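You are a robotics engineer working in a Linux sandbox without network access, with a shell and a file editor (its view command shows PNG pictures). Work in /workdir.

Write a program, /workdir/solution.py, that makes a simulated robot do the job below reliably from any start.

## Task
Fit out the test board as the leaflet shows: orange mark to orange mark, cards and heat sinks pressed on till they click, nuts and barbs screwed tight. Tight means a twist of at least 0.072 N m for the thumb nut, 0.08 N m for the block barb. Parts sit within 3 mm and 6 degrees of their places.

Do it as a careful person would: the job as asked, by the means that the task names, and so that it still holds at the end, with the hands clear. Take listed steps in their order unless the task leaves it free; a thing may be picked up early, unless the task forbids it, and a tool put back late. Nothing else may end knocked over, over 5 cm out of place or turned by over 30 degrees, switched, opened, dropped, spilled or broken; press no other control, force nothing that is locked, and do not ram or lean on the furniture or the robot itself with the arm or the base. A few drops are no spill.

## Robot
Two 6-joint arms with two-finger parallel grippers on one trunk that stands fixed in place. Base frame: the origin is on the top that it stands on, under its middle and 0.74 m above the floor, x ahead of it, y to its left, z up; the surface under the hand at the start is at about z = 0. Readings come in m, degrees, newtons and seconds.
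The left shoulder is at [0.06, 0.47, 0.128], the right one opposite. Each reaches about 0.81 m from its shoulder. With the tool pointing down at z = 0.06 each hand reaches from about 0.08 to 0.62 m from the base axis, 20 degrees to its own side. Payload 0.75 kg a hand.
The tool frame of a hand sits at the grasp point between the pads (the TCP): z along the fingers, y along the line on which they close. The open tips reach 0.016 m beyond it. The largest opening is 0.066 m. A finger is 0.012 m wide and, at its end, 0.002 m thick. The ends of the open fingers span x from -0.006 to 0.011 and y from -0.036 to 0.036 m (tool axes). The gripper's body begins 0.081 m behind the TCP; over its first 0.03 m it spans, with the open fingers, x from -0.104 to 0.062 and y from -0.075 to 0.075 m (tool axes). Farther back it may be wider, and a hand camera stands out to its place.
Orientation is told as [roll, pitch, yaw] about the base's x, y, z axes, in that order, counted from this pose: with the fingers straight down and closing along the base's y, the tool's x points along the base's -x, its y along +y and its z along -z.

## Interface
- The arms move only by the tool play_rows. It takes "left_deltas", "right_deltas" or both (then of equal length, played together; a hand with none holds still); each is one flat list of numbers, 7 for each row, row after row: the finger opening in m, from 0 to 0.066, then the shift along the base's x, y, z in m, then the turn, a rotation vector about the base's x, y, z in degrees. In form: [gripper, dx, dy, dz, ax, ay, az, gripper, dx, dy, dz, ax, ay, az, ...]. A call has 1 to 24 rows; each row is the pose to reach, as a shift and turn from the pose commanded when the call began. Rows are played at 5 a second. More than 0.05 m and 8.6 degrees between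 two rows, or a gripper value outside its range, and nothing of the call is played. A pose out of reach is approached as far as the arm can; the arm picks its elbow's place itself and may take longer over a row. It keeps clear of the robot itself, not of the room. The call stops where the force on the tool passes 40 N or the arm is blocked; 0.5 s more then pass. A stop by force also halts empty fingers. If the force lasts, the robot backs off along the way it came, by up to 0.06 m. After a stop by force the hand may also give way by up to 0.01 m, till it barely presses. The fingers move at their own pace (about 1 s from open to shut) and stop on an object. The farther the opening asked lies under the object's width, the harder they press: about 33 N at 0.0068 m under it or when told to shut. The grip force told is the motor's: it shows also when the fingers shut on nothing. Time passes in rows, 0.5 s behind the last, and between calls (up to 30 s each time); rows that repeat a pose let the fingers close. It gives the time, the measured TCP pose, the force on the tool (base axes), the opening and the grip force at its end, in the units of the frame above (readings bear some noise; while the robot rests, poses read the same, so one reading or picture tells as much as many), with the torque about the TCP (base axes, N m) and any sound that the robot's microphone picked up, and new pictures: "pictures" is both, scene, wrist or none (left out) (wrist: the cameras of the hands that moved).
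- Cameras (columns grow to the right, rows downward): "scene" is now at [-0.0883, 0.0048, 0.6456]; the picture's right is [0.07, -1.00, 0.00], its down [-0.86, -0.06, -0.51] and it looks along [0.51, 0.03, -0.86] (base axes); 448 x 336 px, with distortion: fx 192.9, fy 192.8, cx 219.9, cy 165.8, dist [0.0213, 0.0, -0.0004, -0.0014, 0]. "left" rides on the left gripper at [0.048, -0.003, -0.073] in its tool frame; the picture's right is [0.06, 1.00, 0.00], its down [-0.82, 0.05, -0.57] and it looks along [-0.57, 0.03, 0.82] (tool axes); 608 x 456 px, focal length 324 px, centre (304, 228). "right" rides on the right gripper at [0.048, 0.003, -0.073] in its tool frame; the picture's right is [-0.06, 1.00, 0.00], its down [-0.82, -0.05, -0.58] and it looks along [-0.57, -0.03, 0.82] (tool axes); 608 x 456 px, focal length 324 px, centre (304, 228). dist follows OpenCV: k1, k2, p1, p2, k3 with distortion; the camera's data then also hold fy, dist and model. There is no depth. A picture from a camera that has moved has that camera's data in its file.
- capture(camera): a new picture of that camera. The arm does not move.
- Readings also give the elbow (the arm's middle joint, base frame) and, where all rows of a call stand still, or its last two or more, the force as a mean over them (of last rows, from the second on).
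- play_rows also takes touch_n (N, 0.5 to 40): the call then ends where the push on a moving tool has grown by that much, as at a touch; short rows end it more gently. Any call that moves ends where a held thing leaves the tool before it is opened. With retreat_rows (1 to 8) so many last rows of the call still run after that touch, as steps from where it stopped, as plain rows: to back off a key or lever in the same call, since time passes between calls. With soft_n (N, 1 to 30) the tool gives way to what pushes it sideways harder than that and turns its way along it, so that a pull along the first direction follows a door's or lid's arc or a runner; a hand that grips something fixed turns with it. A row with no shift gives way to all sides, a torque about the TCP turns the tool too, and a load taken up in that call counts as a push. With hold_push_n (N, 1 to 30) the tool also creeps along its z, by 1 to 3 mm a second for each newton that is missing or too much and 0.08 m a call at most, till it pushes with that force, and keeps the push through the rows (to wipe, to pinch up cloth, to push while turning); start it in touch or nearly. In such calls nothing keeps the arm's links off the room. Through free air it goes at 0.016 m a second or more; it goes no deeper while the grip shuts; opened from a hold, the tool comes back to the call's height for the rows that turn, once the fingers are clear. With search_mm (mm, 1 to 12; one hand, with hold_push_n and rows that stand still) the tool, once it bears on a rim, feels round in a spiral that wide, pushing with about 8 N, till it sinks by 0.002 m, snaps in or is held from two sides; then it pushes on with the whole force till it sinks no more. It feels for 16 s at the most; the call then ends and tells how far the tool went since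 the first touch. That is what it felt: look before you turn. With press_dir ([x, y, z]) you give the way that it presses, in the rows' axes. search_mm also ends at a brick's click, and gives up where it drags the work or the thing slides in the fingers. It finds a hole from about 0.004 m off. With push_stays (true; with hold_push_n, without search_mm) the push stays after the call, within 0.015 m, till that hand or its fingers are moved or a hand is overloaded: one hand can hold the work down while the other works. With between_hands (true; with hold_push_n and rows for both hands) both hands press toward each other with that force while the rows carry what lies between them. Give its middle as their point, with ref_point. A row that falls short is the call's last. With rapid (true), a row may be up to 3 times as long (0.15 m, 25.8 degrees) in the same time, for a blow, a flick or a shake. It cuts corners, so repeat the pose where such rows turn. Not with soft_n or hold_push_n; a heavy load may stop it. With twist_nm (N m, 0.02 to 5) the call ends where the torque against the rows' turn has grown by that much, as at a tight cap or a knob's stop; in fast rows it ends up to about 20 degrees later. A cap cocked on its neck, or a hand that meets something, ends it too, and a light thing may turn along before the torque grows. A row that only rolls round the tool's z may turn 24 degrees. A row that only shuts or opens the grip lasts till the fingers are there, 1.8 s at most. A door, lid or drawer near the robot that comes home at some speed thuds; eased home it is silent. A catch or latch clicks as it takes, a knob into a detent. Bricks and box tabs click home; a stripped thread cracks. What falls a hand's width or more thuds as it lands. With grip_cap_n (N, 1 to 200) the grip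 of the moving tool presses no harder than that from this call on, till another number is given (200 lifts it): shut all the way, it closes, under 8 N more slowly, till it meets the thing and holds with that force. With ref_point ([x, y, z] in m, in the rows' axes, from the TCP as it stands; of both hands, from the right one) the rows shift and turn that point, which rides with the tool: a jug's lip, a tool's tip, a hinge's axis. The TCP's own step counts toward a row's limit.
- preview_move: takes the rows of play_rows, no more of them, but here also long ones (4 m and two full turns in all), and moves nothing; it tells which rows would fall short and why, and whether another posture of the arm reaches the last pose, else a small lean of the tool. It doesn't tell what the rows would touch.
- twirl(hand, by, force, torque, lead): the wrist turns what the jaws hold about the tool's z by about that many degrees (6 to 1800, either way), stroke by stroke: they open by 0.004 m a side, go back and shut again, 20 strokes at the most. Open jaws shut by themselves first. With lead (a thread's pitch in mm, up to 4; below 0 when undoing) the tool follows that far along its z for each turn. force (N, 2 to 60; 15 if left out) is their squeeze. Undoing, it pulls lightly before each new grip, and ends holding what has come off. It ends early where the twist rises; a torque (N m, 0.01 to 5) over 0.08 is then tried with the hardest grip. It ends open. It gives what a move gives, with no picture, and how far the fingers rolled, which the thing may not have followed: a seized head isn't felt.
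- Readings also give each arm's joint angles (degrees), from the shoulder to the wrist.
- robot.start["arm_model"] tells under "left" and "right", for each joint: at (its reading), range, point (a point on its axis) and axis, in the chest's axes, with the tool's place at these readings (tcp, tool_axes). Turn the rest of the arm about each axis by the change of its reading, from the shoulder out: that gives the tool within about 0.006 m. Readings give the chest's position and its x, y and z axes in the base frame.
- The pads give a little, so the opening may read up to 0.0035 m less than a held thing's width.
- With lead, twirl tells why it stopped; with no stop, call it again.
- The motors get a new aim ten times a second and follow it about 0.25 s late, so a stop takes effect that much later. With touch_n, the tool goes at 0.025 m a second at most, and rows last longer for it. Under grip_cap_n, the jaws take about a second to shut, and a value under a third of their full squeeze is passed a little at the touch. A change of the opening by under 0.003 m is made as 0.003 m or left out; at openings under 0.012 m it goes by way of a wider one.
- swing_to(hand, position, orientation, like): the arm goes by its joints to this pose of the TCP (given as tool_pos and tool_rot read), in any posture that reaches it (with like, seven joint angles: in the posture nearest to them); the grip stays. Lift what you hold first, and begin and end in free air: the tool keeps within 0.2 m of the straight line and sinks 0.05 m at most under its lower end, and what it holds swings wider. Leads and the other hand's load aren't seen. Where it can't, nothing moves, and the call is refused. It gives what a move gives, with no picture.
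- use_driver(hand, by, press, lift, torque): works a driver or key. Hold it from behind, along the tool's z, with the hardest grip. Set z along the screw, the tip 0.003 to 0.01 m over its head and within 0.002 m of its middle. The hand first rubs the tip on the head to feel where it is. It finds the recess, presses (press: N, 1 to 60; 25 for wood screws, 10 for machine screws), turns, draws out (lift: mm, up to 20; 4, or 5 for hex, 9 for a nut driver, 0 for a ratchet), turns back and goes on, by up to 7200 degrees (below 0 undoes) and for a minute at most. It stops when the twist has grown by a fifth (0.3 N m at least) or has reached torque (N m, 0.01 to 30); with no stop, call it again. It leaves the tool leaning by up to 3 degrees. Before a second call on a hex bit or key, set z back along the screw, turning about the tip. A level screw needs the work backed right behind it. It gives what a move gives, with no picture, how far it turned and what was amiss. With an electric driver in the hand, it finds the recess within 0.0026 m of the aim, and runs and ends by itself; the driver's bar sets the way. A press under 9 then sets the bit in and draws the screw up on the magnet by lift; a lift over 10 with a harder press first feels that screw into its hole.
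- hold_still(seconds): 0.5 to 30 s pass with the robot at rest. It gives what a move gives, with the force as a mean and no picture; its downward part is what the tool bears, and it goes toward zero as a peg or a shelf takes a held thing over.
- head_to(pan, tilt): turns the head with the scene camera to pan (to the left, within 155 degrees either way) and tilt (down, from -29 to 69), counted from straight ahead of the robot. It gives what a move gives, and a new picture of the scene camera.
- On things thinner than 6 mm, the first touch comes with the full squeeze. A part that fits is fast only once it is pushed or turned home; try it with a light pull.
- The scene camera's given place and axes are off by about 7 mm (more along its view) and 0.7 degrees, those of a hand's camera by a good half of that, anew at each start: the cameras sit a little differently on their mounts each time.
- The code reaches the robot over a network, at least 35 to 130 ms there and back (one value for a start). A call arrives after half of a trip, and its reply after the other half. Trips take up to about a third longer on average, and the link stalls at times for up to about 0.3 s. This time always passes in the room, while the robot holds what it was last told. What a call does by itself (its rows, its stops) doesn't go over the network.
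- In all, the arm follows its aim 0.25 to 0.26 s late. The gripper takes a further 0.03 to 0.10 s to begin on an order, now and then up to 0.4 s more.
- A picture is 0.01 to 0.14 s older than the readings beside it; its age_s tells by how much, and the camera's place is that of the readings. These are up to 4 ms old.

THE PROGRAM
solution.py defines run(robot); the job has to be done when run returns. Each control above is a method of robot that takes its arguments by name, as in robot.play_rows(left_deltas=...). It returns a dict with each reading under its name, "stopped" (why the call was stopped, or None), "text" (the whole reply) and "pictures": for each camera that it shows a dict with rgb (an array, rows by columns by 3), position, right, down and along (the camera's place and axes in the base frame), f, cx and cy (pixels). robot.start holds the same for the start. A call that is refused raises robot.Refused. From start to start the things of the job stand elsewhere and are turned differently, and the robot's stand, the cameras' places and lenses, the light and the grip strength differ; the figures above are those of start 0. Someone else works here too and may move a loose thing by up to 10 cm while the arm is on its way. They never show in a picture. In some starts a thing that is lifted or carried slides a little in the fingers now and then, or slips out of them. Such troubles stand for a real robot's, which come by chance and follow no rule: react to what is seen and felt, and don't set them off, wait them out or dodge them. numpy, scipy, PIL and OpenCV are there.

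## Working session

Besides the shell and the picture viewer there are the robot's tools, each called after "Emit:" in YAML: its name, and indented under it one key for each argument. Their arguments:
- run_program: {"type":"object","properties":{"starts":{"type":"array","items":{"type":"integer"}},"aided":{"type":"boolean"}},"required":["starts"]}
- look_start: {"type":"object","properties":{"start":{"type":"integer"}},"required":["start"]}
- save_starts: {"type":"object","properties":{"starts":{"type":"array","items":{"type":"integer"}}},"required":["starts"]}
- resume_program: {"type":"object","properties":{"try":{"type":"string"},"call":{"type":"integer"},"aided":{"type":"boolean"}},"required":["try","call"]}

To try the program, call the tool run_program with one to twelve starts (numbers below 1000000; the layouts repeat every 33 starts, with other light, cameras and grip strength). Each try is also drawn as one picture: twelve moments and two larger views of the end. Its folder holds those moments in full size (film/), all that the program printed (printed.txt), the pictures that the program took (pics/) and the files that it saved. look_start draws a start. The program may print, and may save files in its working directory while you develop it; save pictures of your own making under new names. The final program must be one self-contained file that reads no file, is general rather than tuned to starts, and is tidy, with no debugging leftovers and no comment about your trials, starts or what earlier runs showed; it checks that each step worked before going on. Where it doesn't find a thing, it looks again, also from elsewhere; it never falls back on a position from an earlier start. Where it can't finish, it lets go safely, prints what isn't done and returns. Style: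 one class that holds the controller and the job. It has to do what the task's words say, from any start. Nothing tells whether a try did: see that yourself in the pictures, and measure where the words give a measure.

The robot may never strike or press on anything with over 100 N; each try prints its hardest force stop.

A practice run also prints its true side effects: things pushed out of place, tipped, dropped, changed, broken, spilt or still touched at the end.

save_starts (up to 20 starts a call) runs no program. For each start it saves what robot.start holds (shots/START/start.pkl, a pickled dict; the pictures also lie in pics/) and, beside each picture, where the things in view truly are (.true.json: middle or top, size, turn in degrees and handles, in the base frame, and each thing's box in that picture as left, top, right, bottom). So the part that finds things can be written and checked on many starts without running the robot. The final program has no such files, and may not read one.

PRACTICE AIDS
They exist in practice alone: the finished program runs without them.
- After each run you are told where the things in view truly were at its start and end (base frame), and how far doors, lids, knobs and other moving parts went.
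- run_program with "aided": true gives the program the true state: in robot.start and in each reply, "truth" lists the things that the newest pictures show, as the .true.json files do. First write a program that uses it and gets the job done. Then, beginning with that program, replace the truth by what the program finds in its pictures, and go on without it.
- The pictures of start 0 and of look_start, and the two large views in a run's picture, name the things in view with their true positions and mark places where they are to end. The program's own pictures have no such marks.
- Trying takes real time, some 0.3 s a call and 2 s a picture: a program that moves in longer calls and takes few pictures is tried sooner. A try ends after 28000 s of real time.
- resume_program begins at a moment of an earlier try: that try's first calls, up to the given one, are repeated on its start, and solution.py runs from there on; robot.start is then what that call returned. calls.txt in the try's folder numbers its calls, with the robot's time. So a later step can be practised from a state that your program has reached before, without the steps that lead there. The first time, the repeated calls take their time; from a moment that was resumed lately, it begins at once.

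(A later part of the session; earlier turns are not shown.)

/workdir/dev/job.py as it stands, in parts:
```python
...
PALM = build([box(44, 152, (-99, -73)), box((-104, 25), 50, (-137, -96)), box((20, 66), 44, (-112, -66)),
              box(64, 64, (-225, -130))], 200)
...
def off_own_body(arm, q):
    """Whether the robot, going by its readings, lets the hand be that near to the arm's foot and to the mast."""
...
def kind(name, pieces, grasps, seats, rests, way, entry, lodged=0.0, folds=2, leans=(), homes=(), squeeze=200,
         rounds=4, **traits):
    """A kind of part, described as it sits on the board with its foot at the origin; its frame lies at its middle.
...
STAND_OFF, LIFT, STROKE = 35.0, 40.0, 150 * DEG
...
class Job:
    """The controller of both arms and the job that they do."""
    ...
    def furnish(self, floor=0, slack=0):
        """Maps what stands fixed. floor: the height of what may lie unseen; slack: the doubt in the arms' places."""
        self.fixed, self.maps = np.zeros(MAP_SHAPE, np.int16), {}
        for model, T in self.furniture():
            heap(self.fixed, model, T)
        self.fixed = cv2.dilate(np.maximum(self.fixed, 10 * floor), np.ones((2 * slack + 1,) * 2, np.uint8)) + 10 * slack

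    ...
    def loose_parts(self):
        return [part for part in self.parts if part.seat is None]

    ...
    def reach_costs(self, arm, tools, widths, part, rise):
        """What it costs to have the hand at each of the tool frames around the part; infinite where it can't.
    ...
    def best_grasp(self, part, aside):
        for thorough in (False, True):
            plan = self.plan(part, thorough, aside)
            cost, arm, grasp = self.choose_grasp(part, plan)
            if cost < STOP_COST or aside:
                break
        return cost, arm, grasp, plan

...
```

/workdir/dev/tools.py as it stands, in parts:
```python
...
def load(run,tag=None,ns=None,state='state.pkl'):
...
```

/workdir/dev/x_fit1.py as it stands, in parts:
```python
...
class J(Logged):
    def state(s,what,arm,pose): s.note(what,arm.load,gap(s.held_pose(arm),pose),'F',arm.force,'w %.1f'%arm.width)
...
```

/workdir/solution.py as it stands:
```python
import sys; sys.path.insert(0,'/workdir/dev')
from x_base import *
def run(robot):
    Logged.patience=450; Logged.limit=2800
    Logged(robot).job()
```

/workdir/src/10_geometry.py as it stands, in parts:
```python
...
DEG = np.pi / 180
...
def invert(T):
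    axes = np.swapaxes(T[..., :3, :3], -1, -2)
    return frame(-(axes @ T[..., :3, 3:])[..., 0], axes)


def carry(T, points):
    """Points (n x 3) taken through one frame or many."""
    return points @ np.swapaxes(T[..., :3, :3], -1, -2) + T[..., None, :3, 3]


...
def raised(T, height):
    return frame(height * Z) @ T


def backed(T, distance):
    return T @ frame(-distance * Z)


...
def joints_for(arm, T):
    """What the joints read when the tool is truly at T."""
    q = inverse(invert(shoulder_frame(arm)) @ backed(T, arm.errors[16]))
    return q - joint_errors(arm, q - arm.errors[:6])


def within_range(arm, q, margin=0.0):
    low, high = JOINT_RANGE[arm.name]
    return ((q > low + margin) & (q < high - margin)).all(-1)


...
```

```bash
cd /workdir && cat src/10_geometry.py | sed -n 95,242p; cat >> dev/tools.py <<'E'
def revive(run,at=None):
    """A job as it was at a checkpoint (the last one up to call at)."""
    d=glob.glob(f'/workdir/runs/{run}')[0]; f=d+'/state.pkl'
    if at is not None: f=d+'/w/at%d.pk'%max(n for n in (int(f.split('at')[-1][:-3]) for f in glob.glob(d+'/w/at*.pk')) if n<=at)
    st=pickle.load(open(f,'rb')); j=Job.__new__(Job); j.random=np.random.default_rng(0); j.maps={}
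    j.parts=[Record(**{**p,'kind':KIND[p['kind']]}) for p in st['parts']]
    j.arms=[Record(**{**a,'load':None if a['load'] is None else j.parts[a['load']]}) for a in st['arms']]
    j.base,j.leaflet=st['base'],st['leaflet']; j.blanks=[(KIND[k],p) for k,p in st['blanks']]; j.furnish(); j.things=st['things']; j.note=lambda *a:None; return j
def why(j,part,pose=None,rise=LIFT):
    pose=part.pose if pose is None else pose; kind=part.kind; tools=pose@kind.grasps
    for arm in j.arms:
        q=joints_for(arm,tools); above=carry(tools,PALM.corners)[...,2].min(1)>5
        r=above&within_range(arm,q,2*DEG); b=r&within_range(arm,joints_for(arm,backed(tools,STAND_OFF)),1.5*DEG); u=b&within_range(arm,joints_for(arm,raised(tools,rise)),1.5*DEG)
        o=u&off_own_body(arm,q); f=np.isfinite(j.reach_costs(arm,tools,kind.width,part,rise))
        print('   ',arm.name,'above',above.sum(),'range',r.sum(),'backed',b.sum(),'raised',u.sum(),'own',o.sum(),'free',f.sum(),np.flatnonzero(f)[:20])
E
cat > dev/p2.py <<'E'
from tools import *
for run,name,at in (('027_start2','square heat sink',None),('027_start20','long heat sink',None),('027_start23','narrow heat sink',None),('027_start5','long heat sink',None),('027_start5','narrow heat sink',None),('027_start8','narrow heat sink',None),('027_start14','graphics card',None),('027_start20','graphics card',None),('027_start8','mounting spring',None),('027_start20','mounting spring',None)):
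    j=revive(run,at)
    for p in j.loose_parts():
        if p.kind.name==name:
            print(run,name,'world',p.pose[:3,3].round(),'base',(invert(j.base)@p.pose)[:3,3].round(),'x',p.pose[:3,0],'z',p.pose[:3,2],'fails',p.failures); why(j,p)
            t=time.time(); c=j.best_grasp(p,False); print('    best',c[0],c[2],'%.1fs'%(time.time()-t))
E
cd dev && python3 p2.py
```

```text
# ------------------------------------------------------------------------------------ the arms

UPPER_ARM, ELBOW_SET, FOREARM, HAND = np.hypot(59.55, 300), np.arctan2(59.55, 300), 300.0, 199.7
SHOULDERS = {'left': (59.9, 470, 128), 'right': (59.9, -470, 128)}
MOUNTS = {'left': frame((47.7, -2.85, -72.1)) @ turn(np.radians((-28.07, -26.43, 83.64))),
          'right': frame((47.7, 2.85, -73.6)) @ turn(np.radians((-26.86, -28.51, 90.21)))}
DOWN = frame(axes=np.diag([-1.0, 1.0, -1.0]))
JOINT_AXES = np.array([Z, Y, Y, Z, Y, Z])
LINKS = np.array([0 * Z, 0 * Z, (59.55, 0, 300), FOREARM * Z, 0 * Z, HAND * Z])
JOINT_RANGE = {'left': np.radians([(-75, -95, 19, -110, 14, -168), (62, 68, 160, 110, 122, 168)]),
               'right': np.radians([(-62, -95, 19, -110, 14, -168), (75, 68, 160, 110, 122, 168)])}
SAG, FRICTION = np.radians([0, 1.43, 0.55, 0.45, 0.2, 0]), np.radians([0.15, 0.22, 0.17, 0.1, 0.14, 0.12])
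JITTER = np.radians([0.1, 0.14, 0.2, 0.14, 0.18, 0.19])
STIFFNESS = np.array([200, 550, 550, 110, 250, 50]) * 1000.0  # N mm for a radian
# What is unknown about an arm: joint offsets, sag of four joints, shoulder frame, hand length, camera mount.
ARM_SPREAD = np.r_[[3 * DEG] * 6, [0.3 * DEG] * 4, 25, 25, 2, 0.3 * DEG, 0.3 * DEG, 0.1 * DEG,
                   1, [3] * 3, [0.7 * DEG] * 3]


def link_frames(q):
    """The frames behind the six joints, from the shoulder; the last is the tool's."""
    steps = turn(np.asarray(q)[..., None] * JOINT_AXES)
    steps[..., :3, 3] = LINKS
    for j in range(1, 6):
        steps[..., j, :, :] = steps[..., j - 1, :, :] @ steps[..., j, :, :]
    return steps


def forward(q):
    return link_frames(q)[..., 5, :, :]


def shoulder_and_elbow(radius, height):
    cosine = (radius ** 2 + height ** 2 - UPPER_ARM ** 2 - FOREARM ** 2) / (2 * UPPER_ARM * FOREARM)
    bend = np.arccos(np.clip(cosine, -1, 1))
    lift = np.arctan2(FOREARM * np.sin(bend), UPPER_ARM + FOREARM * np.cos(bend))
    return np.arctan2(radius, height) - lift - ELBOW_SET, bend + ELBOW_SET


def inverse(T):
    """Joint angles for tool frames; out of reach, the elbow comes out stretched beyond its range."""
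    x, y, z = np.moveaxis(T[..., :3, 3] - HAND * T[..., :3, 2], -1, 0)
    waist = np.arctan2(y, x)
    shoulder, elbow = shoulder_and_elbow(np.hypot(x, y), z)
    M = about(Y, -shoulder - elbow) @ about(Z, -waist) @ T
    return np.stack([waist, shoulder, elbow, np.arctan2(M[..., 1, 2], M[..., 0, 2]),
                     np.arccos(np.clip(M[..., 2, 2], -1, 1)), np.arctan2(M[..., 2, 1], -M[..., 2, 0])], -1)


def to_cylinder(q):
    """Coordinates in which a straight way keeps the hand's height and lean and the joints' ranges."""
    upper, fore = q[1] + ELBOW_SET, q[1] + q[2]
    return np.array([q[0], UPPER_ARM * np.sin(upper) + FOREARM * np.sin(fore),
                     UPPER_ARM * np.cos(upper) + FOREARM * np.cos(fore), q[3], fore + q[4], q[5]])


def from_cylinder(c):
    shoulder, elbow = shoulder_and_elbow(c[..., 1], c[..., 2])
    return np.stack([c[..., 0], shoulder, elbow, c[..., 3], c[..., 4] - shoulder - elbow, c[..., 5]], -1)


def jacobian(q, point=None):
    """How a point that rides on the tool shifts and turns with each joint (6 x 6)."""
    links = link_frames(q)
    axes = np.einsum('jab,jb->ja', links[:, :3, :3], JOINT_AXES)
    point = links[5, :3, 3] if point is None else point
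    return np.hstack([np.cross(axes, point - links[:, :3, 3]), axes]).T


def weight_moments(q):
    """The arm's weight on the shoulder, elbow, forearm roll and wrist pitch, each about 1 at most."""
    upper, fore = np.sin(q[..., 1] + ELBOW_SET), np.sin(q[..., 1] + q[..., 2])
    level = np.cos(q[..., 1] + q[..., 2])
    pitch = fore * np.cos(q[..., 3]) * np.cos(q[..., 4]) + level * np.sin(q[..., 4])
    return np.stack([0.6 * upper + 0.4 * fore, fore, -fore * np.sin(q[..., 3]) * np.sin(q[..., 4]), pitch], -1)


def dead_band(q):
    """How far the joints' aims may lie from their readings without moving them: the middle and half the width."""
    sag = SAG * np.r_[0, weight_moments(q), 0]
    return -sag, FRICTION + 0.53 * np.abs(sag)


def joint_errors(arm, q):
    errors = np.zeros_like(q) + arm.errors[:6]
    errors[..., 1:5] += arm.errors[6:10] * weight_moments(q)
    return errors


def shoulder_frame(arm):
    return nudged(arm.shoulder, arm.errors[10:16])


def mount_frame(arm):
    return nudged(MOUNTS[arm.name], arm.errors[17:23])


def true_tool(arm, q):
    """Where the tool truly is in the world when the joints read q."""
    return true_links(arm, q)[2]


def true_links(arm, q):
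    """The frames of the upper arm, the forearm and the tool."""
    links = shoulder_frame(arm) @ link_frames(q + joint_errors(arm, q))
    return links[..., 1, :, :], links[..., 2, :, :], backed(links[..., 5, :, :], -arm.errors[16])


def joints_for(arm, T):
    """What the joints read when the tool is truly at T."""
    q = inverse(invert(shoulder_frame(arm)) @ backed(T, arm.errors[16]))
    return q - joint_errors(arm, q - arm.errors[:6])


def within_range(arm, q, margin=0.0):
    low, high = JOINT_RANGE[arm.name]
    return ((q > low + margin) & (q < high - margin)).all(-1)


def camera_model(arm, q):
    """The hand camera's true frame, and its derivative by the arm's unknown errors (6 x 23)."""
    base, true_q = shoulder_frame(arm), q + joint_errors(arm, q)
    tool = true_tool(arm, q)
    camera = tool @ mount_frame(arm)
    joints = np.kron(np.eye(2), base[:3, :3]) @ jacobian(true_q, (invert(base) @ camera)[:3, 3])
    stand = np.eye(6)
    stand[:3, 3:] = np.cross(np.eye(3), camera[:3, 3] - base[:3, 3]).T
    return camera, np.hstack([joints, joints[:, 1:5] * weight_moments(q), stand,
                              np.r_[tool[:3, 2], 0, 0, 0][:, None], np.kron(np.eye(2), tool[:3, :3])])


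def refit_arm(arm):
    """Fits the arm's errors to all its sightings of the board and of its own fingers."""
    for _ in range(3):
        normal, right = np.diag(ARM_SPREAD ** -2.0), -arm.errors / ARM_SPREAD ** 2
        for q, seen, weight in arm.sightings:
            if q is None:
                miss, slope = gap(seen, mount_frame(arm)), np.eye(23)[17:]
            else:
                camera, slope = camera_model(arm, q)
                miss = gap(seen, camera)
            trust = 1 / np.sqrt(1 + miss @ weight @ miss / 20)
            normal += trust * slope.T @ weight @ slope
            right += trust * slope.T @ weight @ miss
        step = np.linalg.solve(normal, right)
        arm.errors, arm.doubt = arm.errors + step, np.linalg.inv(normal)
        if np.abs(step / ARM_SPREAD).max() < 0.01:
            break
027_start2 square heat sink world [-243.  209.    8.] base [ 53. 339.   8.] x [ 0.52  0.85 -0.  ] z [-0.  0.  1.] fails 16
    left above 30 range 4 backed 4 raised 4 own 0 free 0 []
    right above 30 range 0 backed 0 raised 0 own 0 free 0 []
    best inf 0 0.1s
027_start20 long heat sink world [-207.  283.    5.] base [ 97. 310.   5.] x [-0.22  0.98 -0.05] z [0.   0.05 1.  ] fails 16
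    left above 13 range 5 backed 5 raised 5 own 0 free 0 []
    right above 13 range 0 backed 0 raised 0 own 0 free 0 []
    best inf 0 0.1s
027_start23 narrow heat sink world [-169.  360.    7.] base [126. 587.   7.] x [-0.   -0.01  1.  ] z [-0.79 -0.62 -0.01] fails 16
    left above 14 range 0 backed 0 raised 0 own 0 free 0 []
    right above 14 range 0 backed 0 raised 0 own 0 free 0 []
    best inf 0 0.1s
027_start5 long heat sink world [-228.  151.    7.] base [ 69. 120.   7.] x [-0.86 -0.5   0.01] z [0.01 0.01 1.  ] fails 16
    left above 14 range 0 backed 0 raised 0 own 0 free 0 []
    right above 14 range 0 backed 0 raised 0 own 0 free 0 []
    best inf 0 0.1s
027_start5 narrow heat sink world [-219.  273.    7.] base [ 78. 242.   7.] x [ 0.  0. -1.] z [-0.74 -0.67 -0.  ] fails 16
    left above 15 range 0 backed 0 raised 0 own 0 free 0 []
    right above 15 range 0 backed 0 raised 0 own 0 free 0 []
    best inf 0 0.1s
027_start8 narrow heat sink world [-154.   68.    7.] base [ 92. 140.   7.] x [-0. -0.  1.] z [-0.54 -0.84 -0.01] fails 15
    left above 15 range 2 backed 2 raised 2 own 2 free 1 [50]
    right above 15 range 0 backed 0 raised 0 own 0 free 0 []
    best inf 0 0.1s
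027_start14 graphics card world [120. 140.  15.] base [423. 163.  15.] x [-0.    0.51  0.86] z [ 0.01 -0.86  0.51] fails 19
    left above 16 range 7 backed 7 raised 7 own 7 free 0 []
    right above 16 range 0 backed 0 raised 0 own 0 free 0 []
    best inf 0 1.5s
027_start20 graphics card world [ 32. 140.  15.] base [337. 166.  15.] x [-0.    0.51  0.86] z [-0.   -0.86  0.51] fails 3
    left above 16 range 6 backed 6 raised 6 own 6 free 0 []
    right above 16 range 0 backed 0 raised 0 own 0 free 0 []
    best inf 0 1.3s
027_start8 mounting spring world [-92. -78.  14.] base [155.  -5.  14.] x [ 0.97 -0.25 -0.  ] z [ 0. -0.  1.] fails 16
    left above 240 range 72 backed 69 raised 69 own 69 free 0 []
    right above 240 range 75 backed 71 raised 71 own 71 free 0 []
    best inf 0 0.5s
027_start8 mounting spring world [175. -57.   8.] base [421.  16.   8.] x [-1.   -0.09  0.03] z [-0.03  0.03 -1.  ] fails 0
    left above 89 range 64 backed 40 raised 40 own 40 free 8 [262 264 265 266 358 360 361 362]
    right above 89 range 13 backed 13 raised 13 own 13 free 0 []
    best inf 0 0.5s
027_start20 mounting spring world [-225.    8.    9.] base [79. 35.  9.] x [-1.    0.04 -0.02] z [ 0.01 -0.08 -1.  ] fails 0
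    left above 86 range 9 backed 9 raised 9 own 9 free 6 [164 165 166 167 384 385]
    right above 86 range 6 backed 6 raised 6 own 3 free 2 [384 385]
    best inf 0 0.5s
027_start20 mounting spring world [ -11. -247.   13.] base [ 293. -220.   13.] x [-0.97 -0.25  0.02] z [-0.02  0.01 -1.  ] fails 0
    left above 96 range 3 backed 3 raised 3 own 3 free 2 [162 163]
    right above 96 range 84 backed 78 raised 78 own 78 free 42 [160 161 162 163 164 256 257 258 259 260 261 268 269 270 271 272 273 352 353 354]
    best inf 0 0.6s
027_start20 mounting spring world [ 120. -275.    9.] base [ 424. -248.    9.] x [ 0.97 -0.24  0.  ] z [0. 0. 1.] fails 0
    left above 240 range 0 backed 0 raised 0 own 0 free 0 []
    right above 240 range 203 backed 194 raised 194 own 194 free 171 [12 13 14 15 16 17 18 19 20 21 22 23 24 25 26 28 29 30 31 32]
    best 0.001122278300442301 17 0.0s
```

```bash
cd /workdir; python3 - <<'E'
import pickle,glob
s=pickle.load(open(sorted(glob.glob('shots/*/start.pkl'))[0],'rb'))
for k in ('left','right'):
    m=s['arm_model'][k]; print(k, {a:b for a,b in m.items() if a!='joints'} if isinstance(m,dict) else '')
    for j in m['joints']: print('  ',j)
E
```

```text
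left {'at': [37.44, -4.94, 0.0, 82.36, -0.04, 103.45, 37.35], 'range': [[-175.0, 175.0], [-104.0, 70.0], [0.0, 0.0], [2.0, 178.0], [-175.0, 175.0], [-105.0, 126.0], [-175.0, 175.0]], 'point': [[0.06, 0.47, -0.048], [0.06, 0.47, 0.0], [0.06, 0.47, 0.0], [0.0866, 0.4496, 0.304], [0.2416, 0.331, 0.3476], [0.3191, 0.2716, 0.3694], [0.3178, 0.2726, 0.2647]], 'axis': [[0.0, 0.0, -1.0], [0.608, 0.794, 0.0], [0.0, 0.0, 0.0], [0.608, 0.794, 0.0], [-0.7749, 0.5933, -0.2179], [0.6078, 0.7941, 0.0006], [0.0116, -0.0097, 0.9999]], 'slides': [False, False, False, False, False, False, False], 'tcp': [0.3168, 0.2736, 0.1697], 'tool_axes': [[-0.9999, 0.0006, 0.0108], [0.0007, 1.0, 0.0097], [-0.0108, 0.0097, -0.9999]]}Traceback (most recent call last):
  File "<stdin>", line 5, in <module>
KeyError: 'joints'
```

```bash
cd /workdir && cat src/70_find.py
```

```text
    # -------------------------------------------------------------------------- finding the parts

    def find_leaflet(self, views):
        def score(poses, fine):
            return likeness(LEAFLET, poses, views, fine)[0]

        seeds = grid(np.arange(300, 345, 5), np.arange(-80, 105, 5), np.radians([-4, -2, 0, 2, 4]))
        poses = frame(seeds * (1, 1, 0)) @ about(Z, seeds[:, 2])
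        poses, values = climb(score, poses[np.argsort(-score(poses, 0))[:8]], (3, 3, 0, 0, 0, DEG), self.random)
        if values[0] > 0.2:
            self.leaflet = poses[0]

    def ground(self, ignored=None):
        """The height map of what a part can lie on."""
        heights = np.zeros(MAP_SHAPE, np.int16)
        for model, T in self.furniture() + self.resting(ignored):
            heap(heights, model, T)
        return heights

    def candidates(self, kind, views, poses, count, known=(), sharp=False):
        """The best fits to the pictures that grow out of the poses and the known ones, best first."""
        def score(poses, fine):
            edges, tints = likeness(kind.model, poses, views, fine or sharp)
            return edges + 0.5 * tints + 0.25 * at_home(kind, poses)

        poses = poses[poses[:, 2, 3] < 70]
        poses = np.vstack([distinct(kind, poses, score(poses, 0), count), np.reshape(known, (-1, 4, 4))])
        if not len(poses):
            return []
        sway = min(8 / kind.radius, 0.25)
        poses = climb(score, poses, (2.5, 2.5, 1.5, sway / 2, sway / 2, sway), self.random, 4)[0]
        poses = np.vstack([poses[:count], poses[0] @ kind.twins])
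        poses, values = climb(score, poses, (1.5, 1.5, 1.5, sway / 2, sway / 2, sway / 2), self.random, 5)
        return [Record(kind=kind, pose=pose, score=value, seat=None, failures=0) for pose, value in zip(poses, values)]

    def missing(self, kind):
        return max(len(kind.seats) - sum(part.kind is kind for part in self.parts), 0)

    def loose_parts(self):
        return [part for part in self.parts if part.seat is None]

    def unexplained(self, views, bare_board=True, ignored=None):
        """Copies of the views with all that is known masked. bare_board: nothing loose is expected on the board."""
        fixtures, others = self.furniture()[:2], self.furniture()[2:]
        bodies = self.resting(ignored) + [(PCB, UPRIGHT)] * bare_board
        return [masked(masked(view, others, rim=8), bodies, fixtures) for view in views]

    def is_new(self, part, blanks):
        """Whether a candidate is neither a known part nor one of the blanks, which have proved to be none."""
        taken = [T[:3, 3] for _, T in self.resting()] + [place for kind, place in blanks if kind is part.kind]
        return not (touching(carry(part.pose, part.kind.outline), -1.5, self.resting()).any()
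                    or (length(np.reshape(taken, (-1, 3)) - part.pose[:3, 3]) < 11).any())

    def identify(self, views, region, bare_board):
        """Adds the missing parts that the pictures show in the region. Gives the candidates that need a closer look."""
        ground, views, doubtful = self.ground(), self.unexplained(views, bare_board), []
        for kind in filter(self.missing, LARGE_KINDS):
            poses = dropped(kind, poses_on_edges(kind, views, region), ground, True)
            for part in self.candidates(kind, views, poses, 8 + len(kind.homes), kind.homes):
                if part.score > 0.4 and self.missing(kind) and self.is_new(part, self.blanks):
                    if part.score < 0.68:
                        doubtful.append(part)
                        break
                    self.parts.append(part)
                    views = [masked(view, [(kind.model, part.pose)]) for view in views]
        if doubtful or not any(map(self.missing, SMALL_KINDS)):
            return doubtful
        views, found = [masked(view, [(RACK, UPRIGHT)] * bare_board) for view in views], []
        for place, strength in list(zip(*knots_in(views, region)))[:10 + 2 * sum(map(self.missing, SMALL_KINDS))]:
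            near = [view for view in views if unhidden(view, np.r_[place, 10][None], ())[0]]
            rivals = [part for kind in SMALL_KINDS for part in self.candidates(
                kind, near, dropped(kind, poses_around(kind, place, 0.75 * kind.radius), ground), 3)[:1]]
            if len(rivals) > 1:
                second, best = sorted(rivals, key=lambda part: part.score)[-2:]
                sure = best.score > max(0.68, second.score + 0.06) and strength > 0.68
                found.append((best.score + strength + 0.3 * bool(self.missing(best.kind)), sure, best))
        for _, sure, part in sorted(found, key=lambda entry: -entry[0]):
            if self.is_new(part, self.blanks):
                (self.parts if sure and self.missing(part.kind) else doubtful).append(part)
        return doubtful[:2 * sum(map(self.missing, SMALL_KINDS))]

    def look_closely(self, part, arms, near=None):
        """Two pictures of a part from near by and from different sides, by the first of the arms that gets them."""
        spot, views, heights = part.pose[:3, 3], [], self.heights(part)[0]
        for arm in arms:
            q = self.camera_at(arm, spot, 0.6, np.array([125, 175]) + part.kind.radius, 900, 150)
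            q = q[within_range(arm, q, 2 * DEG) & self.is_free(arm, q, 3, 66, alone=True)]
            rays = (true_tool(arm, q) @ mount_frame(arm))[:, :3, 3] - spot
            line = spot + rays * np.linspace(0.08, 0.9, 30)[:, None, None]
            costs = (np.abs(q - (arm.q if near is None else near)).max(1) + 2 * (1 - unit(rays)[:, 2]) + length(rays) / 100
                     + 0.5 * np.minimum((line[..., 2] < height_at(heights, line)).sum(0), 6))
            for _ in range(min(len(q), 5)):
                best = np.argmin(costs)
                views += filter(None, [self.visit(arm, q[best])])
                if len(views) > 1:
                    return views
                costs += 8 * np.maximum(0.6 - length(unit(rays) - unit(rays[best])), 0)
        return views

    def nearest_arms(self, place):
        return sorted(self.free_arms(), key=lambda arm: length(arm.shoulder[:2, 3] - place[:2]))

    def sights_of(self, part, views):
        """The part in each picture, with all that may hide it."""
        bodies = [(model, T) for model, T in self.resting(part)
                  if length(T[:3, 3] - part.pose[:3, 3]) < 60 + part.kind.radius + length(model.corners).max()]
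        return [(part.kind.model, view, view.blockers + bodies + self.furniture()[:2]) for view in views]

    def best_fit(self, part, kind, views):
        """The exact pose at which a part of that kind, near the part's noted place, best suits close pictures."""
        place, rest, ground = part.pose[:2, 3], self.unexplained(views, False, part), self.ground(part)
        sights = [(kind.model, *sight[1:]) for sight in self.sights_of(part, views)]

        def fitted(start, doubt, bonus, reaches=(6, 3, 2, 2)):
            pose, _, share = fit_edges(sights, start, doubt, reaches=reaches)
            edges, tints = likeness(kind.model, pose[None], rest, 1)
            return Record(kind=kind, seen=pose, share=share, doubt=doubt, bonus=bonus,
                          value=share + 0.5 * edges[0] + 0.25 * (tints[0] + at_home(kind, pose[None])[0]) + bonus)

        poses = poses_on_edges(kind, rest, place + [[-24], [24]], 6000) if kind.folds else poses_around(kind, place, 18)
        homes = kind.homes[length(kind.homes[:, :2, 3] - place) < 15]
        found = self.candidates(kind, rest, dropped(kind, poses, ground, kind.folds > 0), 8, [part.pose, *homes], not kind.folds)
        fits = []
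        for option in [option for option in found if option.score > found[0].score - 0.15]:
            free, straight = levelled(kind, option.pose)
            fits.append(fitted(dropped(kind, straight[None], ground)[0], doubt_of((2, 2, 0.5), (0.5, 0.5, 5)), 0.04))
            if np.ptp(height_at(ground, carry(free, grid(*np.linspace(-1.1, 1.1, 25) * kind.half[:, None])))) > 2:
                fits.append(fitted(free, doubt_of(2, 200 / kind.radius), 0))
        best = max(fits, key=lambda fit: fit.value, default=None)
        if best is None:
            return Record(value=0, share=0)
        across = best.seen[:3, np.argsort(np.abs(best.seen[2, :3]))[:2]].T
        fits += [fitted(frame(step * way) @ best.seen, best.doubt, best.bonus, (2, 2, 2))
                 for way in across for step in (-4, -2.7, -1.5, 1.5, 2.7, 4) if kind.folds]
        best = max(fits, key=lambda fit: fit.value)
        if kind is SPRING and best.seen[2, 2] < 0:
            best.seen = best.seen @ UPSIDE_DOWN
        best.pose = dropped(kind, best.seen[None], ground)[0]
        if abs(best.pose[2, 3] - best.seen[2, 3]) > 2 or not best.bonus:
            best.pose = best.seen
        return best

    def locate(self, part, views):
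        """Notes a part's exact pose, and for a small one its kind, from close pictures. Tells whether it is there."""
        fits = [self.best_fit(part, kind, views) for kind in rivals_of(part.kind)]
        best = max(fits, key=lambda fit: fit.value)
        part.fits = fits  # dev
        if best.share < 0.17 or best.value < 0.7 + 0.15 * at_home(best.kind, best.seen[None])[0]:
            return False
        part.kind, part.pose, part.seen, part.share = best.kind, best.pose, best.seen, best.share
        return True

    def examine(self, part, arms, near=None):
        """Takes new pictures of a part and locates it in them. Tells whether it is still there."""
        return self.locate(part, self.look_closely(part, arms, near))

    def take_stock(self, views, region, bare_board):
        """Looks over the region, and closer where in doubt, till no part is missing or no candidate is left."""
        for attempt in range(6):
            self.furnish(75 if self.missing(LARGE_KINDS[0]) else 32)
            if attempt == 0:
                self.survey(views, region, 2)
            if self.leaflet is None:
                self.find_leaflet(views)
            doubtful = self.identify(views, region, bare_board)
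            self.furnish(75 if self.missing(LARGE_KINDS[0]) else 32)
            for part in doubtful:
                place, rivals = part.pose[:3, 3], rivals_of(part.kind)
                if any(map(self.missing, rivals)) and self.is_new(part, self.blanks):
                    real = self.examine(part, self.nearest_arms(place)) and self.is_new(part, [])
                    self.note('doubtful', part, real)
                    self.parts += [part] * real
                    self.blanks += [(kind, place) for kind in rivals if not real]
            if not (doubtful and any(map(self.missing, KINDS))):
                break
        self.furnish()

    def search(self, kind):
        """Looks for a missing part: around the place where one was last missed, then all over the table."""
        around = np.clip(self.missed_at[:2] + [[-135], [135]], *TABLE)
        for attempt, (region, bare_board) in enumerate(((around, False), (TABLE, True), (TABLE, False))):
            self.blanks *= attempt < 2
            for arm in self.arms:
                self.park(arm)
            self.take_stock([], region, bare_board)
            if not self.missing(kind):
                return
```

```bash
cd /workdir && ls runs | tr '\n' ' '; cat dev/x_self.py | head -60; grep -l -i 'itself\|own body\|self' runs/*/out.txt runs/*/printed.txt 2>/dev/null | head
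```

```text
002_start1 004_start0 005_start0 006_start0 006_start7 007_start0 008_start0 009_start0 009_start13 009_start20 010_start0 010_start13 011_start0 011_start33 011_start4 012_start0 012_start23 012_start9 013_start13 013_start16 013_start20 013_start26 013_start3 013_start30 013_start4 013_start5 014_start0 014_start1 014_start10 014_start12 014_start4 014_start7 015_start0 015_start1 015_start7 016_start1 016_start7 017_start0 018_start0 018_start1 019_start0 019_start1 019_start3 020_start0 020_start1 020_start4 020_start5 021_start3 022_start0 022_start1 022_start12 022_start20 022_start4 022_start7 023_start0 024_start0 024_start1 024_start12 024_start4 024_start7 025_start0 025_start1 026_start0 026_start1 026_start12 026_start4 026_start7 027_start11 027_start14 027_start2 027_start20 027_start23 027_start5 027_start6 027_start8 from x_base import *
def go(robot):
    j=Logged(robot); rnd=np.random.default_rng(j.start_no); out=[]
    for arm in j.arms: j.anchor(arm); j.follow(arm,j.arc_way(arm.q,j.parking(arm,25)),50); j.anchor(arm)
    for arm in j.arms:
        sh=np.array(SHOULDERS[arm.name]); side=np.sign(sh[1]); n=0
        while n<330:
            mode=n%3
            centre=sh[:2] if mode<2 else np.zeros(2)
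            a=rnd.uniform(-2.2,2.2) if mode<2 else rnd.uniform(-0.6,2.6)*side
            d=np.array([np.cos(a),np.sin(a),0]); z=rnd.choice([rnd.uniform(5,60),rnd.uniform(5,330)])
            lean=rnd.uniform(0,1)**1.3*1.5; az=rnd.uniform(0,7)
            R=facing(-Z*np.cos(lean)+np.sin(lean)*np.array([np.cos(az),np.sin(az),0]),about(Z,rnd.uniform(0,7))[:3,1])
            rs=np.arange(330,20,-8) if mode<2 else np.arange(280,0,-8)
            T=frame(np.r_[centre,z]+rs[:,None]*d-sh,R[:3,:3]); q=inverse(T); ok=within_range(arm,q,1*DEG)&(carry(T,PALM.corners)[...,2].min(1)+128>5)
            if ok.sum()<8: continue
            last=np.flatnonzero(ok)[-1]; first=last
            while first>0 and ok[first-1] and last-first<18: first-=1
            if last-first<8 or rs[last]>(230 if mode<2 else 150): continue
            way=j.arc_way(arm.aim,q[first]); way=way[np.linspace(0,len(way)-1,6).round().astype(int)[1:]]
            rows=np.vstack([way,q[first+1:last+1]])
            steps=gap(forward(rows),forward(arm.aim)); deltas=np.c_[np.full(len(rows),0.066),steps[:,:3]/1000,steps[:,3:]/DEG]
            try: r=robot.preview_move(**{arm.name+'_deltas':deltas.ravel().tolist()})
            except robot.Refused as e: print('refused',e); n+=1; continue
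            out.append((arm.name,mode,rows,r['text'])); n+=1
            if n<12: print(arm.name,mode,len(rows),r['text'][:700])
    pickle.dump(out,open('self.pkl','wb'))
runs/022_start7/out.txt
runs/024_start0/out.txt
runs/027_start11/out.txt
runs/027_start20/out.txt
runs/027_start6/out.txt
runs/015_start0/printed.txt
runs/015_start1/printed.txt
runs/015_start7/printed.txt
```

```bash
cd /workdir && ls runs/002_start1 runs/004_start0 runs/005_start0 runs/006_start0 runs/007_start0 runs/008_start0 | tr '\n' ' '; grep -h -i -m3 'collid\|itself\|own ' runs/00*/*.txt | cut -c1-420 | head -12; python3 - <<'E'
import pickle,re,collections
o=pickle.load(open('/workdir/dev/self.pkl','rb'))
c=collections.Counter(re.sub(r'[-\d.]+','#',t)[:330] for *_,t in o)
for t,n in c.most_common(8): print(n,t.replace('\n','|'))
E
```

```text
runs/002_start1: pics  runs/004_start0: calls.txt film film.png pics printed.txt solution.py  runs/005_start0: calls.txt film film.png log.pkl pics printed.txt solution.py  runs/006_start0: calls.txt film film.png log.pkl pics printed.txt solution.py  runs/007_start0: calls.txt film film.png log.pkl out.txt p pics printed.txt solution.py  runs/008_start0: calls.txt film film.png log.pkl out.txt pics printed.txt solution.py Traceback (most recent call last):
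  File "<stdin>", line 3, in <module>
    self.update(iterable, **kwds)
    ~~~~~~~~~~~^^^^^^^^^^^^^^^^^^
    _count_elements(self, iterable)
    ~~~~~~~~~~~~~~~^^^^^^^^^^^^^^^^
  File "<stdin>", line 3, in <genexpr>
    return _compile(pattern, flags).sub(repl, string, count)
           ~~~~~~~~~~~~~~~~~~~~~~~~~~~~^^^^^^^^^^^^^^^^^^^^^
TypeError: expected string or bytes-like object, got 'tuple'
```

```bash
cd /workdir && ls runs/015_start0; head -c 1500 runs/015_start0/printed.txt; grep -n -i 'preview' runs/*/solution.py | cut -c1-160 | head; python3 - <<'E'
import pickle,re,collections,glob
for f in glob.glob('/workdir/runs/*/self.pkl'):
    o=pickle.load(open(f,'rb'))
    c=collections.Counter(re.sub(r'[-\d.]+','#',t)[:430] for *_,t in o)
    print(f)
    for t,n in c.most_common(6): print(n,t.replace('\n','|'))
    break
E
```

```text
calls.txt
film
film.png
out.txt
pics
printed.txt
solution.py
w
Traceback (most recent call last):
  File "solution.py", line 33, in run
    go('dither2',np.vstack([t+np.outer(amp,DEAD_BAND*s),t]))
    ~~^^^^^^^^^^^^^^^^^^^^^^^^^^^^^^^^^^^^^^^^^^^^^^^^^^^^^^
  File "solution.py", line 11, in go
    r=j.call('play_rows',**{a.name+'_deltas':np.c_[np.full(len(st),0.066),st[:,:3]/1000,st[:,3:]/DEG].ravel().tolist()},pictures='none')
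  File "/workdir/dev/x_base.py", line 33, in call
    r=super().call(control,**a); s.n+=1; s.heed(r)
  File "/workdir/dev/job.py", line 1114, in call
    self.reply = getattr(self.robot, control)(**arguments)
                 ~~~~~~~~~~~~~~~~~~~~~~~~~~~~^^^^^^^^^^^^^
Refused: row 2 steps farther than a row can; nothing moved
runs/008_start0/solution.py:18:                x=robot.preview_move(left_deltas=[float(v) for v in rows]); print(r,z,sg,'%.1f'%(time.time()-t),x['text'][:900])
/workdir/runs/025_start1/self.pkl
296 every row is in reach
16 left hand would fall short: row #, #, #, #, # (row #: the arm would meet the robot's body; short by # m and # degrees; no clear posture reaches the last pose from here)
14 left hand would fall short: row #, #, #, #, #, #, #, # (row #: the arm would meet the robot's body; short by # m and # degrees; no clear posture reaches the last pose from here)
14 left hand would fall short: row #, #, #, #, #, #, # (row #: the arm would meet the robot's body; short by # m and # degrees; no clear posture reaches the last pose from here)
13 right hand would fall short: row #, #, #, # (row #: the arm would meet the robot's body; short by # m and # degrees; no clear posture reaches the last pose from here)
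12 left hand would fall short: row #, #, #, #, #, #, #, #, #, #, #, #, #, #, #, #, #, #, # (row #: joint # at its end (# is at the shoulder); short by # m and # degrees; another posture of the arm reaches the last pose)
```

```bash
cd /workdir && cat runs/008_start0/solution.py; cut -c1-330 runs/008_start0/out.txt runs/008_start0/printed.txt | head -30
```

```text
import sys; sys.path.insert(0,'/workdir/dev')
from lib0 import *
def run(robot):
    sys.stdout=open('out.txt','w')
    b=Bot(robot)
    b.move('right',[0.25,-0.45,0.2],[0,0,0])
    h='left'
    b.move(h,[0.3,0.3,0.15],[0,0,-35]); b.show(h)
    p0,Rc=b.cmd[h]
    for r,z in [(0.13,0.03),(0.2,0.03),(0.3,0.03),(0.4,0.03),(0.3,0.15),(0.5,0.03)]:
        for sg in (-1,1):
            rows=[]
            for a in np.arange(0,130,6)*sg:
                p=sh(h)*[1,1,0]+[r*np.cos(np.radians(a)),r*np.sin(np.radians(a)),z]
                rows+=[0.066,*(p-p0),*logR(rpy2R([0,0,a])@Rc.T)]
            t=time.time()
            try:
                x=robot.preview_move(left_deltas=[float(v) for v in rows]); print(r,z,sg,'%.1f'%(time.time()-t),x['text'][:900])
            except robot.Refused as e: print('refused',e)
    print(x.keys())
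    b.save(); sys.stdout.flush()
2  t 4.2 left [0.2989, 0.3007, 0.1494] [-0.6, 0.6, -34.8] err [-1.1  0.7 -0.6] F [3.4, -3.5, 1.4] T [0.1, 0.06, 0.02] w 0.066 0.0 q [34.9, -9.9, 0.0, 116.3, 0.6, 74.2, -0.2] None 1.97s
0.13 0.03 -1 1.5 left hand would fall short: row 1, 2, 3, 4, 5, 6, 7, 8, 9, 10, 11, 12, 13, 14, 15, 16, 17, 18, 19, 20, 21, 22 (row 1: the arm would meet the robot's body; short by 0.014 m and 2.0 degrees; no clear posture reaches the last pose from here)
0.13 0.03 1 1.4 left hand would fall short: row 1, 2, 3, 4, 5, 6, 7, 8, 9, 10, 11, 12, 13, 14, 15, 16, 17, 18, 19, 20, 21, 22 (row 1: the arm would meet the robot's body; short by 0.014 m and 2.0 degrees; no clear posture reaches the last pose from here)
0.2 0.03 -1 0.7 left hand would fall short: row 14, 15, 16, 17, 18, 19, 20, 21, 22 (row 14: the arm would meet the robot's body; short by 0.004 m and 1.0 degrees; no clear posture reaches the last pose from here)
0.2 0.03 1 0.8 left hand would fall short: row 12, 13, 14, 15, 16, 17, 18, 19, 20, 21, 22 (row 12: the arm would meet the robot's body; short by 0.005 m and 1.0 degrees; no clear posture reaches the last pose from here)
0.3 0.03 -1 0.8 left hand would fall short: row 14, 15, 16, 17, 18, 19, 20, 21, 22 (row 14: the arm would meet the robot's body; short by 0.007 m and 1.0 degrees; no clear posture reaches the last pose from here)
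0.3 0.03 1 0.8 left hand would fall short: row 12, 13, 14, 15, 16, 17, 18, 19, 20, 21, 22 (row 12: the arm would meet the robot's body; short by 0.007 m and 1.0 degrees; no clear posture reaches the last pose from here)
0.4 0.03 -1 0.9 left hand would fall short: row 14, 15, 16, 17, 18, 19, 20, 21, 22 (row 14: the arm would meet the robot's body; short by 0.008 m and 1.0 degrees; no clear posture reaches the last pose from here)
0.4 0.03 1 1.0 left hand would fall short: row 12, 13, 14, 15, 16, 17, 18, 19, 20, 21, 22 (row 12: the arm would meet the robot's body; short by 0.008 m and 1.0 degrees; no clear posture reaches the last pose from here)
0.3 0.15 -1 0.7 left hand would fall short: row 14, 15, 16, 17, 18, 19, 20, 21, 22 (row 14: the arm would meet the robot's body; short by 0.007 m and 1.0 degrees; no clear posture reaches the last pose from here)
0.3 0.15 1 0.8 left hand would fall short: row 12, 13, 14, 15, 16, 17, 18, 19, 20, 21, 22 (row 12: the arm would meet the robot's body; short by 0.007 m and 1.0 degrees; no clear posture reaches the last pose from here)
0.5 0.03 -1 1.7 left hand would fall short: row 14, 15, 16, 17, 18, 19, 20, 21, 22 (row 14: the arm would meet the robot's body; short by 0.01 m and 1.0 degrees; no clear posture reaches the last pose from here)
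0.5 0.03 1 2.0 left hand would fall short: row 12, 13, 14, 15, 16, 17, 18, 19, 20, 21, 22 (row 12: the arm would meet the robot's body; short by 0.007 m and 1.0 degrees; no clear posture reaches the last pose from here)
dict_keys(['stopped', 'text', 'left hand would fall short', 'pictures'])
```

```bash
cd /workdir && python3 - <<'E'
import pickle,json,glob
p=pickle.load(open('dev/places.pkl','rb')); print(type(p),len(p)); 
print(list(p.items())[0] if isinstance(p,dict) else p[:2]) if 0 else None
st=pickle.load(open('runs/027_start14/w/'+sorted(glob.glob('runs/027_start14/w/at*.pk'),key=lambda f:int(f.split('at')[-1][:-3]))[0].split('/')[-1],'rb'))
import numpy as np
np.set_printoptions(precision=2,suppress=True,linewidth=200)
seen=set()
for k,t in st['things'].items():
    if k[0] in seen: continue
    seen.add(k[0]); print({a:b for a,b in t.items() if a not in('box','picture')})
print(st['base'][:3,3])
for p in st['parts']:
    if p['kind'] in ('graphics card','narrow heat sink','block barb','processor'): print(p['kind'],(np.linalg.inv(st['base'])@p['pose'])[:3].T.ravel())
E
```

```text
<class 'dict'> 11
{'name': 'mounting spring', 'centre': [0.48, -0.128, 0.009], 'size': [0.012, 0.012, 0.018], 'yaw': -31.0, 'tilt': 0, 'foot_top_z': [0.0, 0.018]}
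{'name': 'processor', 'centre': [0.322, -0.175, 0.011], 'size': [0.038, 0.045, 0.004], 'yaw': -6.0, 'tilt': 16, 'foot_top_z': [0.004, 0.019]}
{'name': 'water block', 'centre': [0.425, -0.262, 0.014], 'size': [0.094, 0.102, 0.028], 'yaw': 109.0, 'tilt': 0, 'foot_top_z': [0.0, 0.028]}
{'name': 'narrow heat sink', 'centre': [0.144, 0.284, 0.007], 'size': [0.069, 0.014, 0.02], 'yaw': -166.0, 'tilt': 90, 'foot_top_z': [0.0, 0.014]}
{'name': 'long heat sink', 'centre': [0.527, 0.44, 0.007], 'size': [0.091, 0.022, 0.013], 'yaw': -132.0, 'tilt': 0, 'foot_top_z': [0.0, 0.013]}
{'name': 'square heat sink', 'centre': [0.353, 0.469, 0.008], 'size': [0.053, 0.032, 0.015], 'yaw': 99.0, 'tilt': 0, 'foot_top_z': [0.0, 0.015]}
{'name': 'thumb nut', 'centre': [0.127, -0.114, 0.008], 'size': [0.018, 0.018, 0.016], 'yaw': 22.0, 'tilt': 0, 'foot_top_z': [0.0, 0.016]}
{'name': 'block barb', 'centre': [0.405, -0.139, 0.01], 'size': [0.02, 0.02, 0.029], 'yaw': 156.0, 'tilt': 90, 'foot_top_z': [0.0, 0.02]}
{'name': 'memory stick', 'centre': [0.295, 0.308, 0.022], 'size': [0.007, 0.133, 0.036], 'yaw': -90.0, 'tilt': 0, 'foot_top_z': [0.004, 0.04]}
[-302.75  -22.58    0.  ]
narrow heat sink [  0.    -0.01   1.     0.98   0.19  -0.    -0.19   0.98   0.01 143.44 281.43   6.62]
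processor [   0.12    0.99    0.01   -0.95    0.12   -0.29   -0.28    0.02    0.96  320.98 -177.92   11.02]
graphics card [ -0.     0.55   0.83  -1.    -0.01   0.01   0.01  -0.83   0.55 422.91 162.84  16.9 ]
block barb [   0.      0.     -1.     -0.41   -0.91   -0.     -0.91    0.41   -0.    404.66 -141.31    9.67]
block barb [  -0.     -0.     -1.     -0.81    0.59    0.      0.59    0.81   -0.    176.61 -329.18    9.63]
```

```bash
cd /workdir && cat dev/pm.py | head -30; ls shots/3 shots/3/pics; python3 - <<'E'
import json,glob,collections
c=collections.Counter()
for f in glob.glob('/workdir/shots/*/pics/*.true.json')+glob.glob('/workdir/shots/*/*.true.json'):
    t=json.load(open(f)); t=t if isinstance(t,list) else t.get('things',t)
    for x in t: c[x['name']]+=1
print(c)
E
```

```text
from tools import *
def ring(d,z,at,hole,colour):
    return [drum(d,z,at,colour),mark(circle(hole,z[1],at),Z),mark(circle(hole,z[0],at),-Z)]
def sink(w,l,h,n,ear,colour,base=2.5,fin=1.3,ed=11,et=2.5,hole=4.5):
    xs=np.linspace(-1,1,n)*(w-fin)/2
    return [box(w,l,(0,base),colour)]+[box((x-fin/2,x+fin/2),l,(base-0.5,h),colour) for x in xs]+ring(ed,(0,et),(0,ear),hole,colour)+ring(ed,(0,et),(0,-ear),hole,colour)
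def rounded(x,y,r,z):
    return np.vstack([circle(2*r,zz,(sx*(x/2-r),sy*(y/2-r))) for sx in(-1,1) for sy in(-1,1) for zz in z])
M={}
M['narrow heat sink']=(lambda P:sink(P.w,P.l,P.h,4,P.ear,'blue',P.base,P.fin,P.ed,P.et,P.hole),dict(w=14,l=48,h=20,ear=29,base=3,fin=1.3,ed=11,et=2.5,hole=4.8))
M['long heat sink']=(lambda P:sink(P.w,P.l,P.h,6,P.ear,'grey',P.base,P.fin,P.ed,P.et,P.hole),dict(w=22,l=70,h=13,ear=40,base=3,fin=1.3,ed=11,et=2.5,hole=4.8))
M['square heat sink']=(lambda P:sink(P.w,P.l,P.h,9,P.ear,'gold',P.base,P.fin,P.ed,P.et,P.hole),dict(w=32,l=32,h=15,ear=21,base=3,fin=1.3,ed=11,et=2.5,hole=4.8))
M['thumb nut']=(lambda P:ring(P.d,(P.z,P.h),(0,0),P.hole,'grey')[:2]+ring(P.d2,(0,P.z),(0,0),P.hole,'grey')[::2],dict(d=18,z=5,h=16,hole=5,d2=11))
M['mounting spring']=(lambda P:ring(P.d,(P.h-P.t,P.h),(0,0),P.hole,'grey')[:2]+ring(P.d,(0,P.t),(0,0),P.hole,'grey')[::2]+[drum(P.d2,(0.5,17.5),colour='grey')],dict(d=12,t=1.2,h=18,hole=5,d2=10.5))
M['block barb']=(lambda P:[drum(P.d1,(0,P.z1+1),colour='gold'),drum(P.d,(P.z1,P.z2),colour='gold'),solid(np.vstack([circle(P.d3,P.z2-1),circle(P.d3,P.z3),circle(P.d4,P.h)]),'gold'),mark(circle(P.hole,P.h),Z),mark(circle(P.hole2,0),-Z)],dict(d1=13,z1=4.5,d=20,z2=16,d3=12.5,z3=24,d4=10.5,h=29.5,hole=8,hole2=8))
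def block(P):
    out=[solid(rounded(P.w,P.l,P.r,(P.z1,P.z2)),'grey'),box(P.cw,P.cl,(0,P.z1+.1),'orange'),patch(P.sl,P.sw,P.z2,colour='blue')]
    for s in(-1,1): out+=[drum(P.pd,(P.z2-1,P.pz),(0,s*P.py)),mark(circle(P.ph,P.pz,(0,s*P.py)),Z)]
    for a,b in grid((-1,1),(-1,1)):
        out+=ring(P.rd,(P.a0,P.a1),(a*P.hx,b*P.hy),P.hole,'grey')+placed(about(Z,np.arctan2(b*P.hy,a*P.hx)),[box((20,54),P.aw,(P.a0,P.a1),'grey')])
    return out
M['water block']=(block,dict(w=52,l=70,r=4,z1=10,z2=24,cw=50,cl=68,sl=41,sw=8,pd=21,pz=28,py=22,ph=12,rd=14,a0=6,a1=9,hx=44,hy=40,hole=5,aw=10))
M['processor']=(lambda P:[box(P.l,P.w,(0,P.t),'green'),box(P.l2,P.w2,(P.t-.5,P.h),'grey'),mark([(-P.tx,P.ty,P.h),(-P.tx+P.tl,P.ty,P.h),(-P.tx,P.ty-P.tl,P.h)],Z,'orange')],dict(l=45,w=37.5,t=1.5,l2=38,w2=32,h=4,tx=18,ty=15,tl=12.5))
M['graphics card']=(lambda P:[box((-.8,.8),P.l,(P.z0,P.h),'dark'),box((-.8,.8),(P.t0,P.t1),(0,P.z0+.5),'gold'),box((-P.t,-.7),(P.s0,P.s1),(P.sz0,P.sz1),'red')]+placed(frame((-P.t,0,0),np.array([Y,-Z,-X]).T),[mark(circle(P.fd,0,(y,-P.fz)),Z,'dark') for y in(P.f0,P.f1)]),dict(l=150,z0=15,h=64,t0=-42,t1=43,t=16,s0=-74,s1=74,sz0=16,sz1=63,fd=40,fz=40,f0=-35,f1=35))
def allposes(c,model,tilts,n=36,r=6):
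    mid=(model.corners.min(0)+model.corners.max(0))/2
    R=np.concatenate([about(Z,np.arange(n)*2*np.pi/n)@t for t in tilts]); sh=grid(np.arange(-r,r+1,3),np.arange(-r,r+1,3),[0])
    return (frame(c+sh)[:,None]@R@frame(-mid)).reshape(-1,4,4)
def find(model,V,c,tilts,n=36):
    mid=(model.corners.min(0)+model.corners.max(0))/2
shots/3:
pics
start.pkl

shots/3/pics:
000_left.json
000_left.png
000_left.true.json
000_right.json
000_right.png
000_right.true.json
000_scene.json
000_scene.png
000_scene.true.json
Counter({'thumb nut': 411, 'memory stick': 264, 'mounting spring': 252, 'block barb': 210, 'processor': 105, 'water block': 105, 'narrow heat sink': 105, 'long heat sink': 105, 'square heat sink': 105, 'graphics card': 12, 'leaflet': 6})
```

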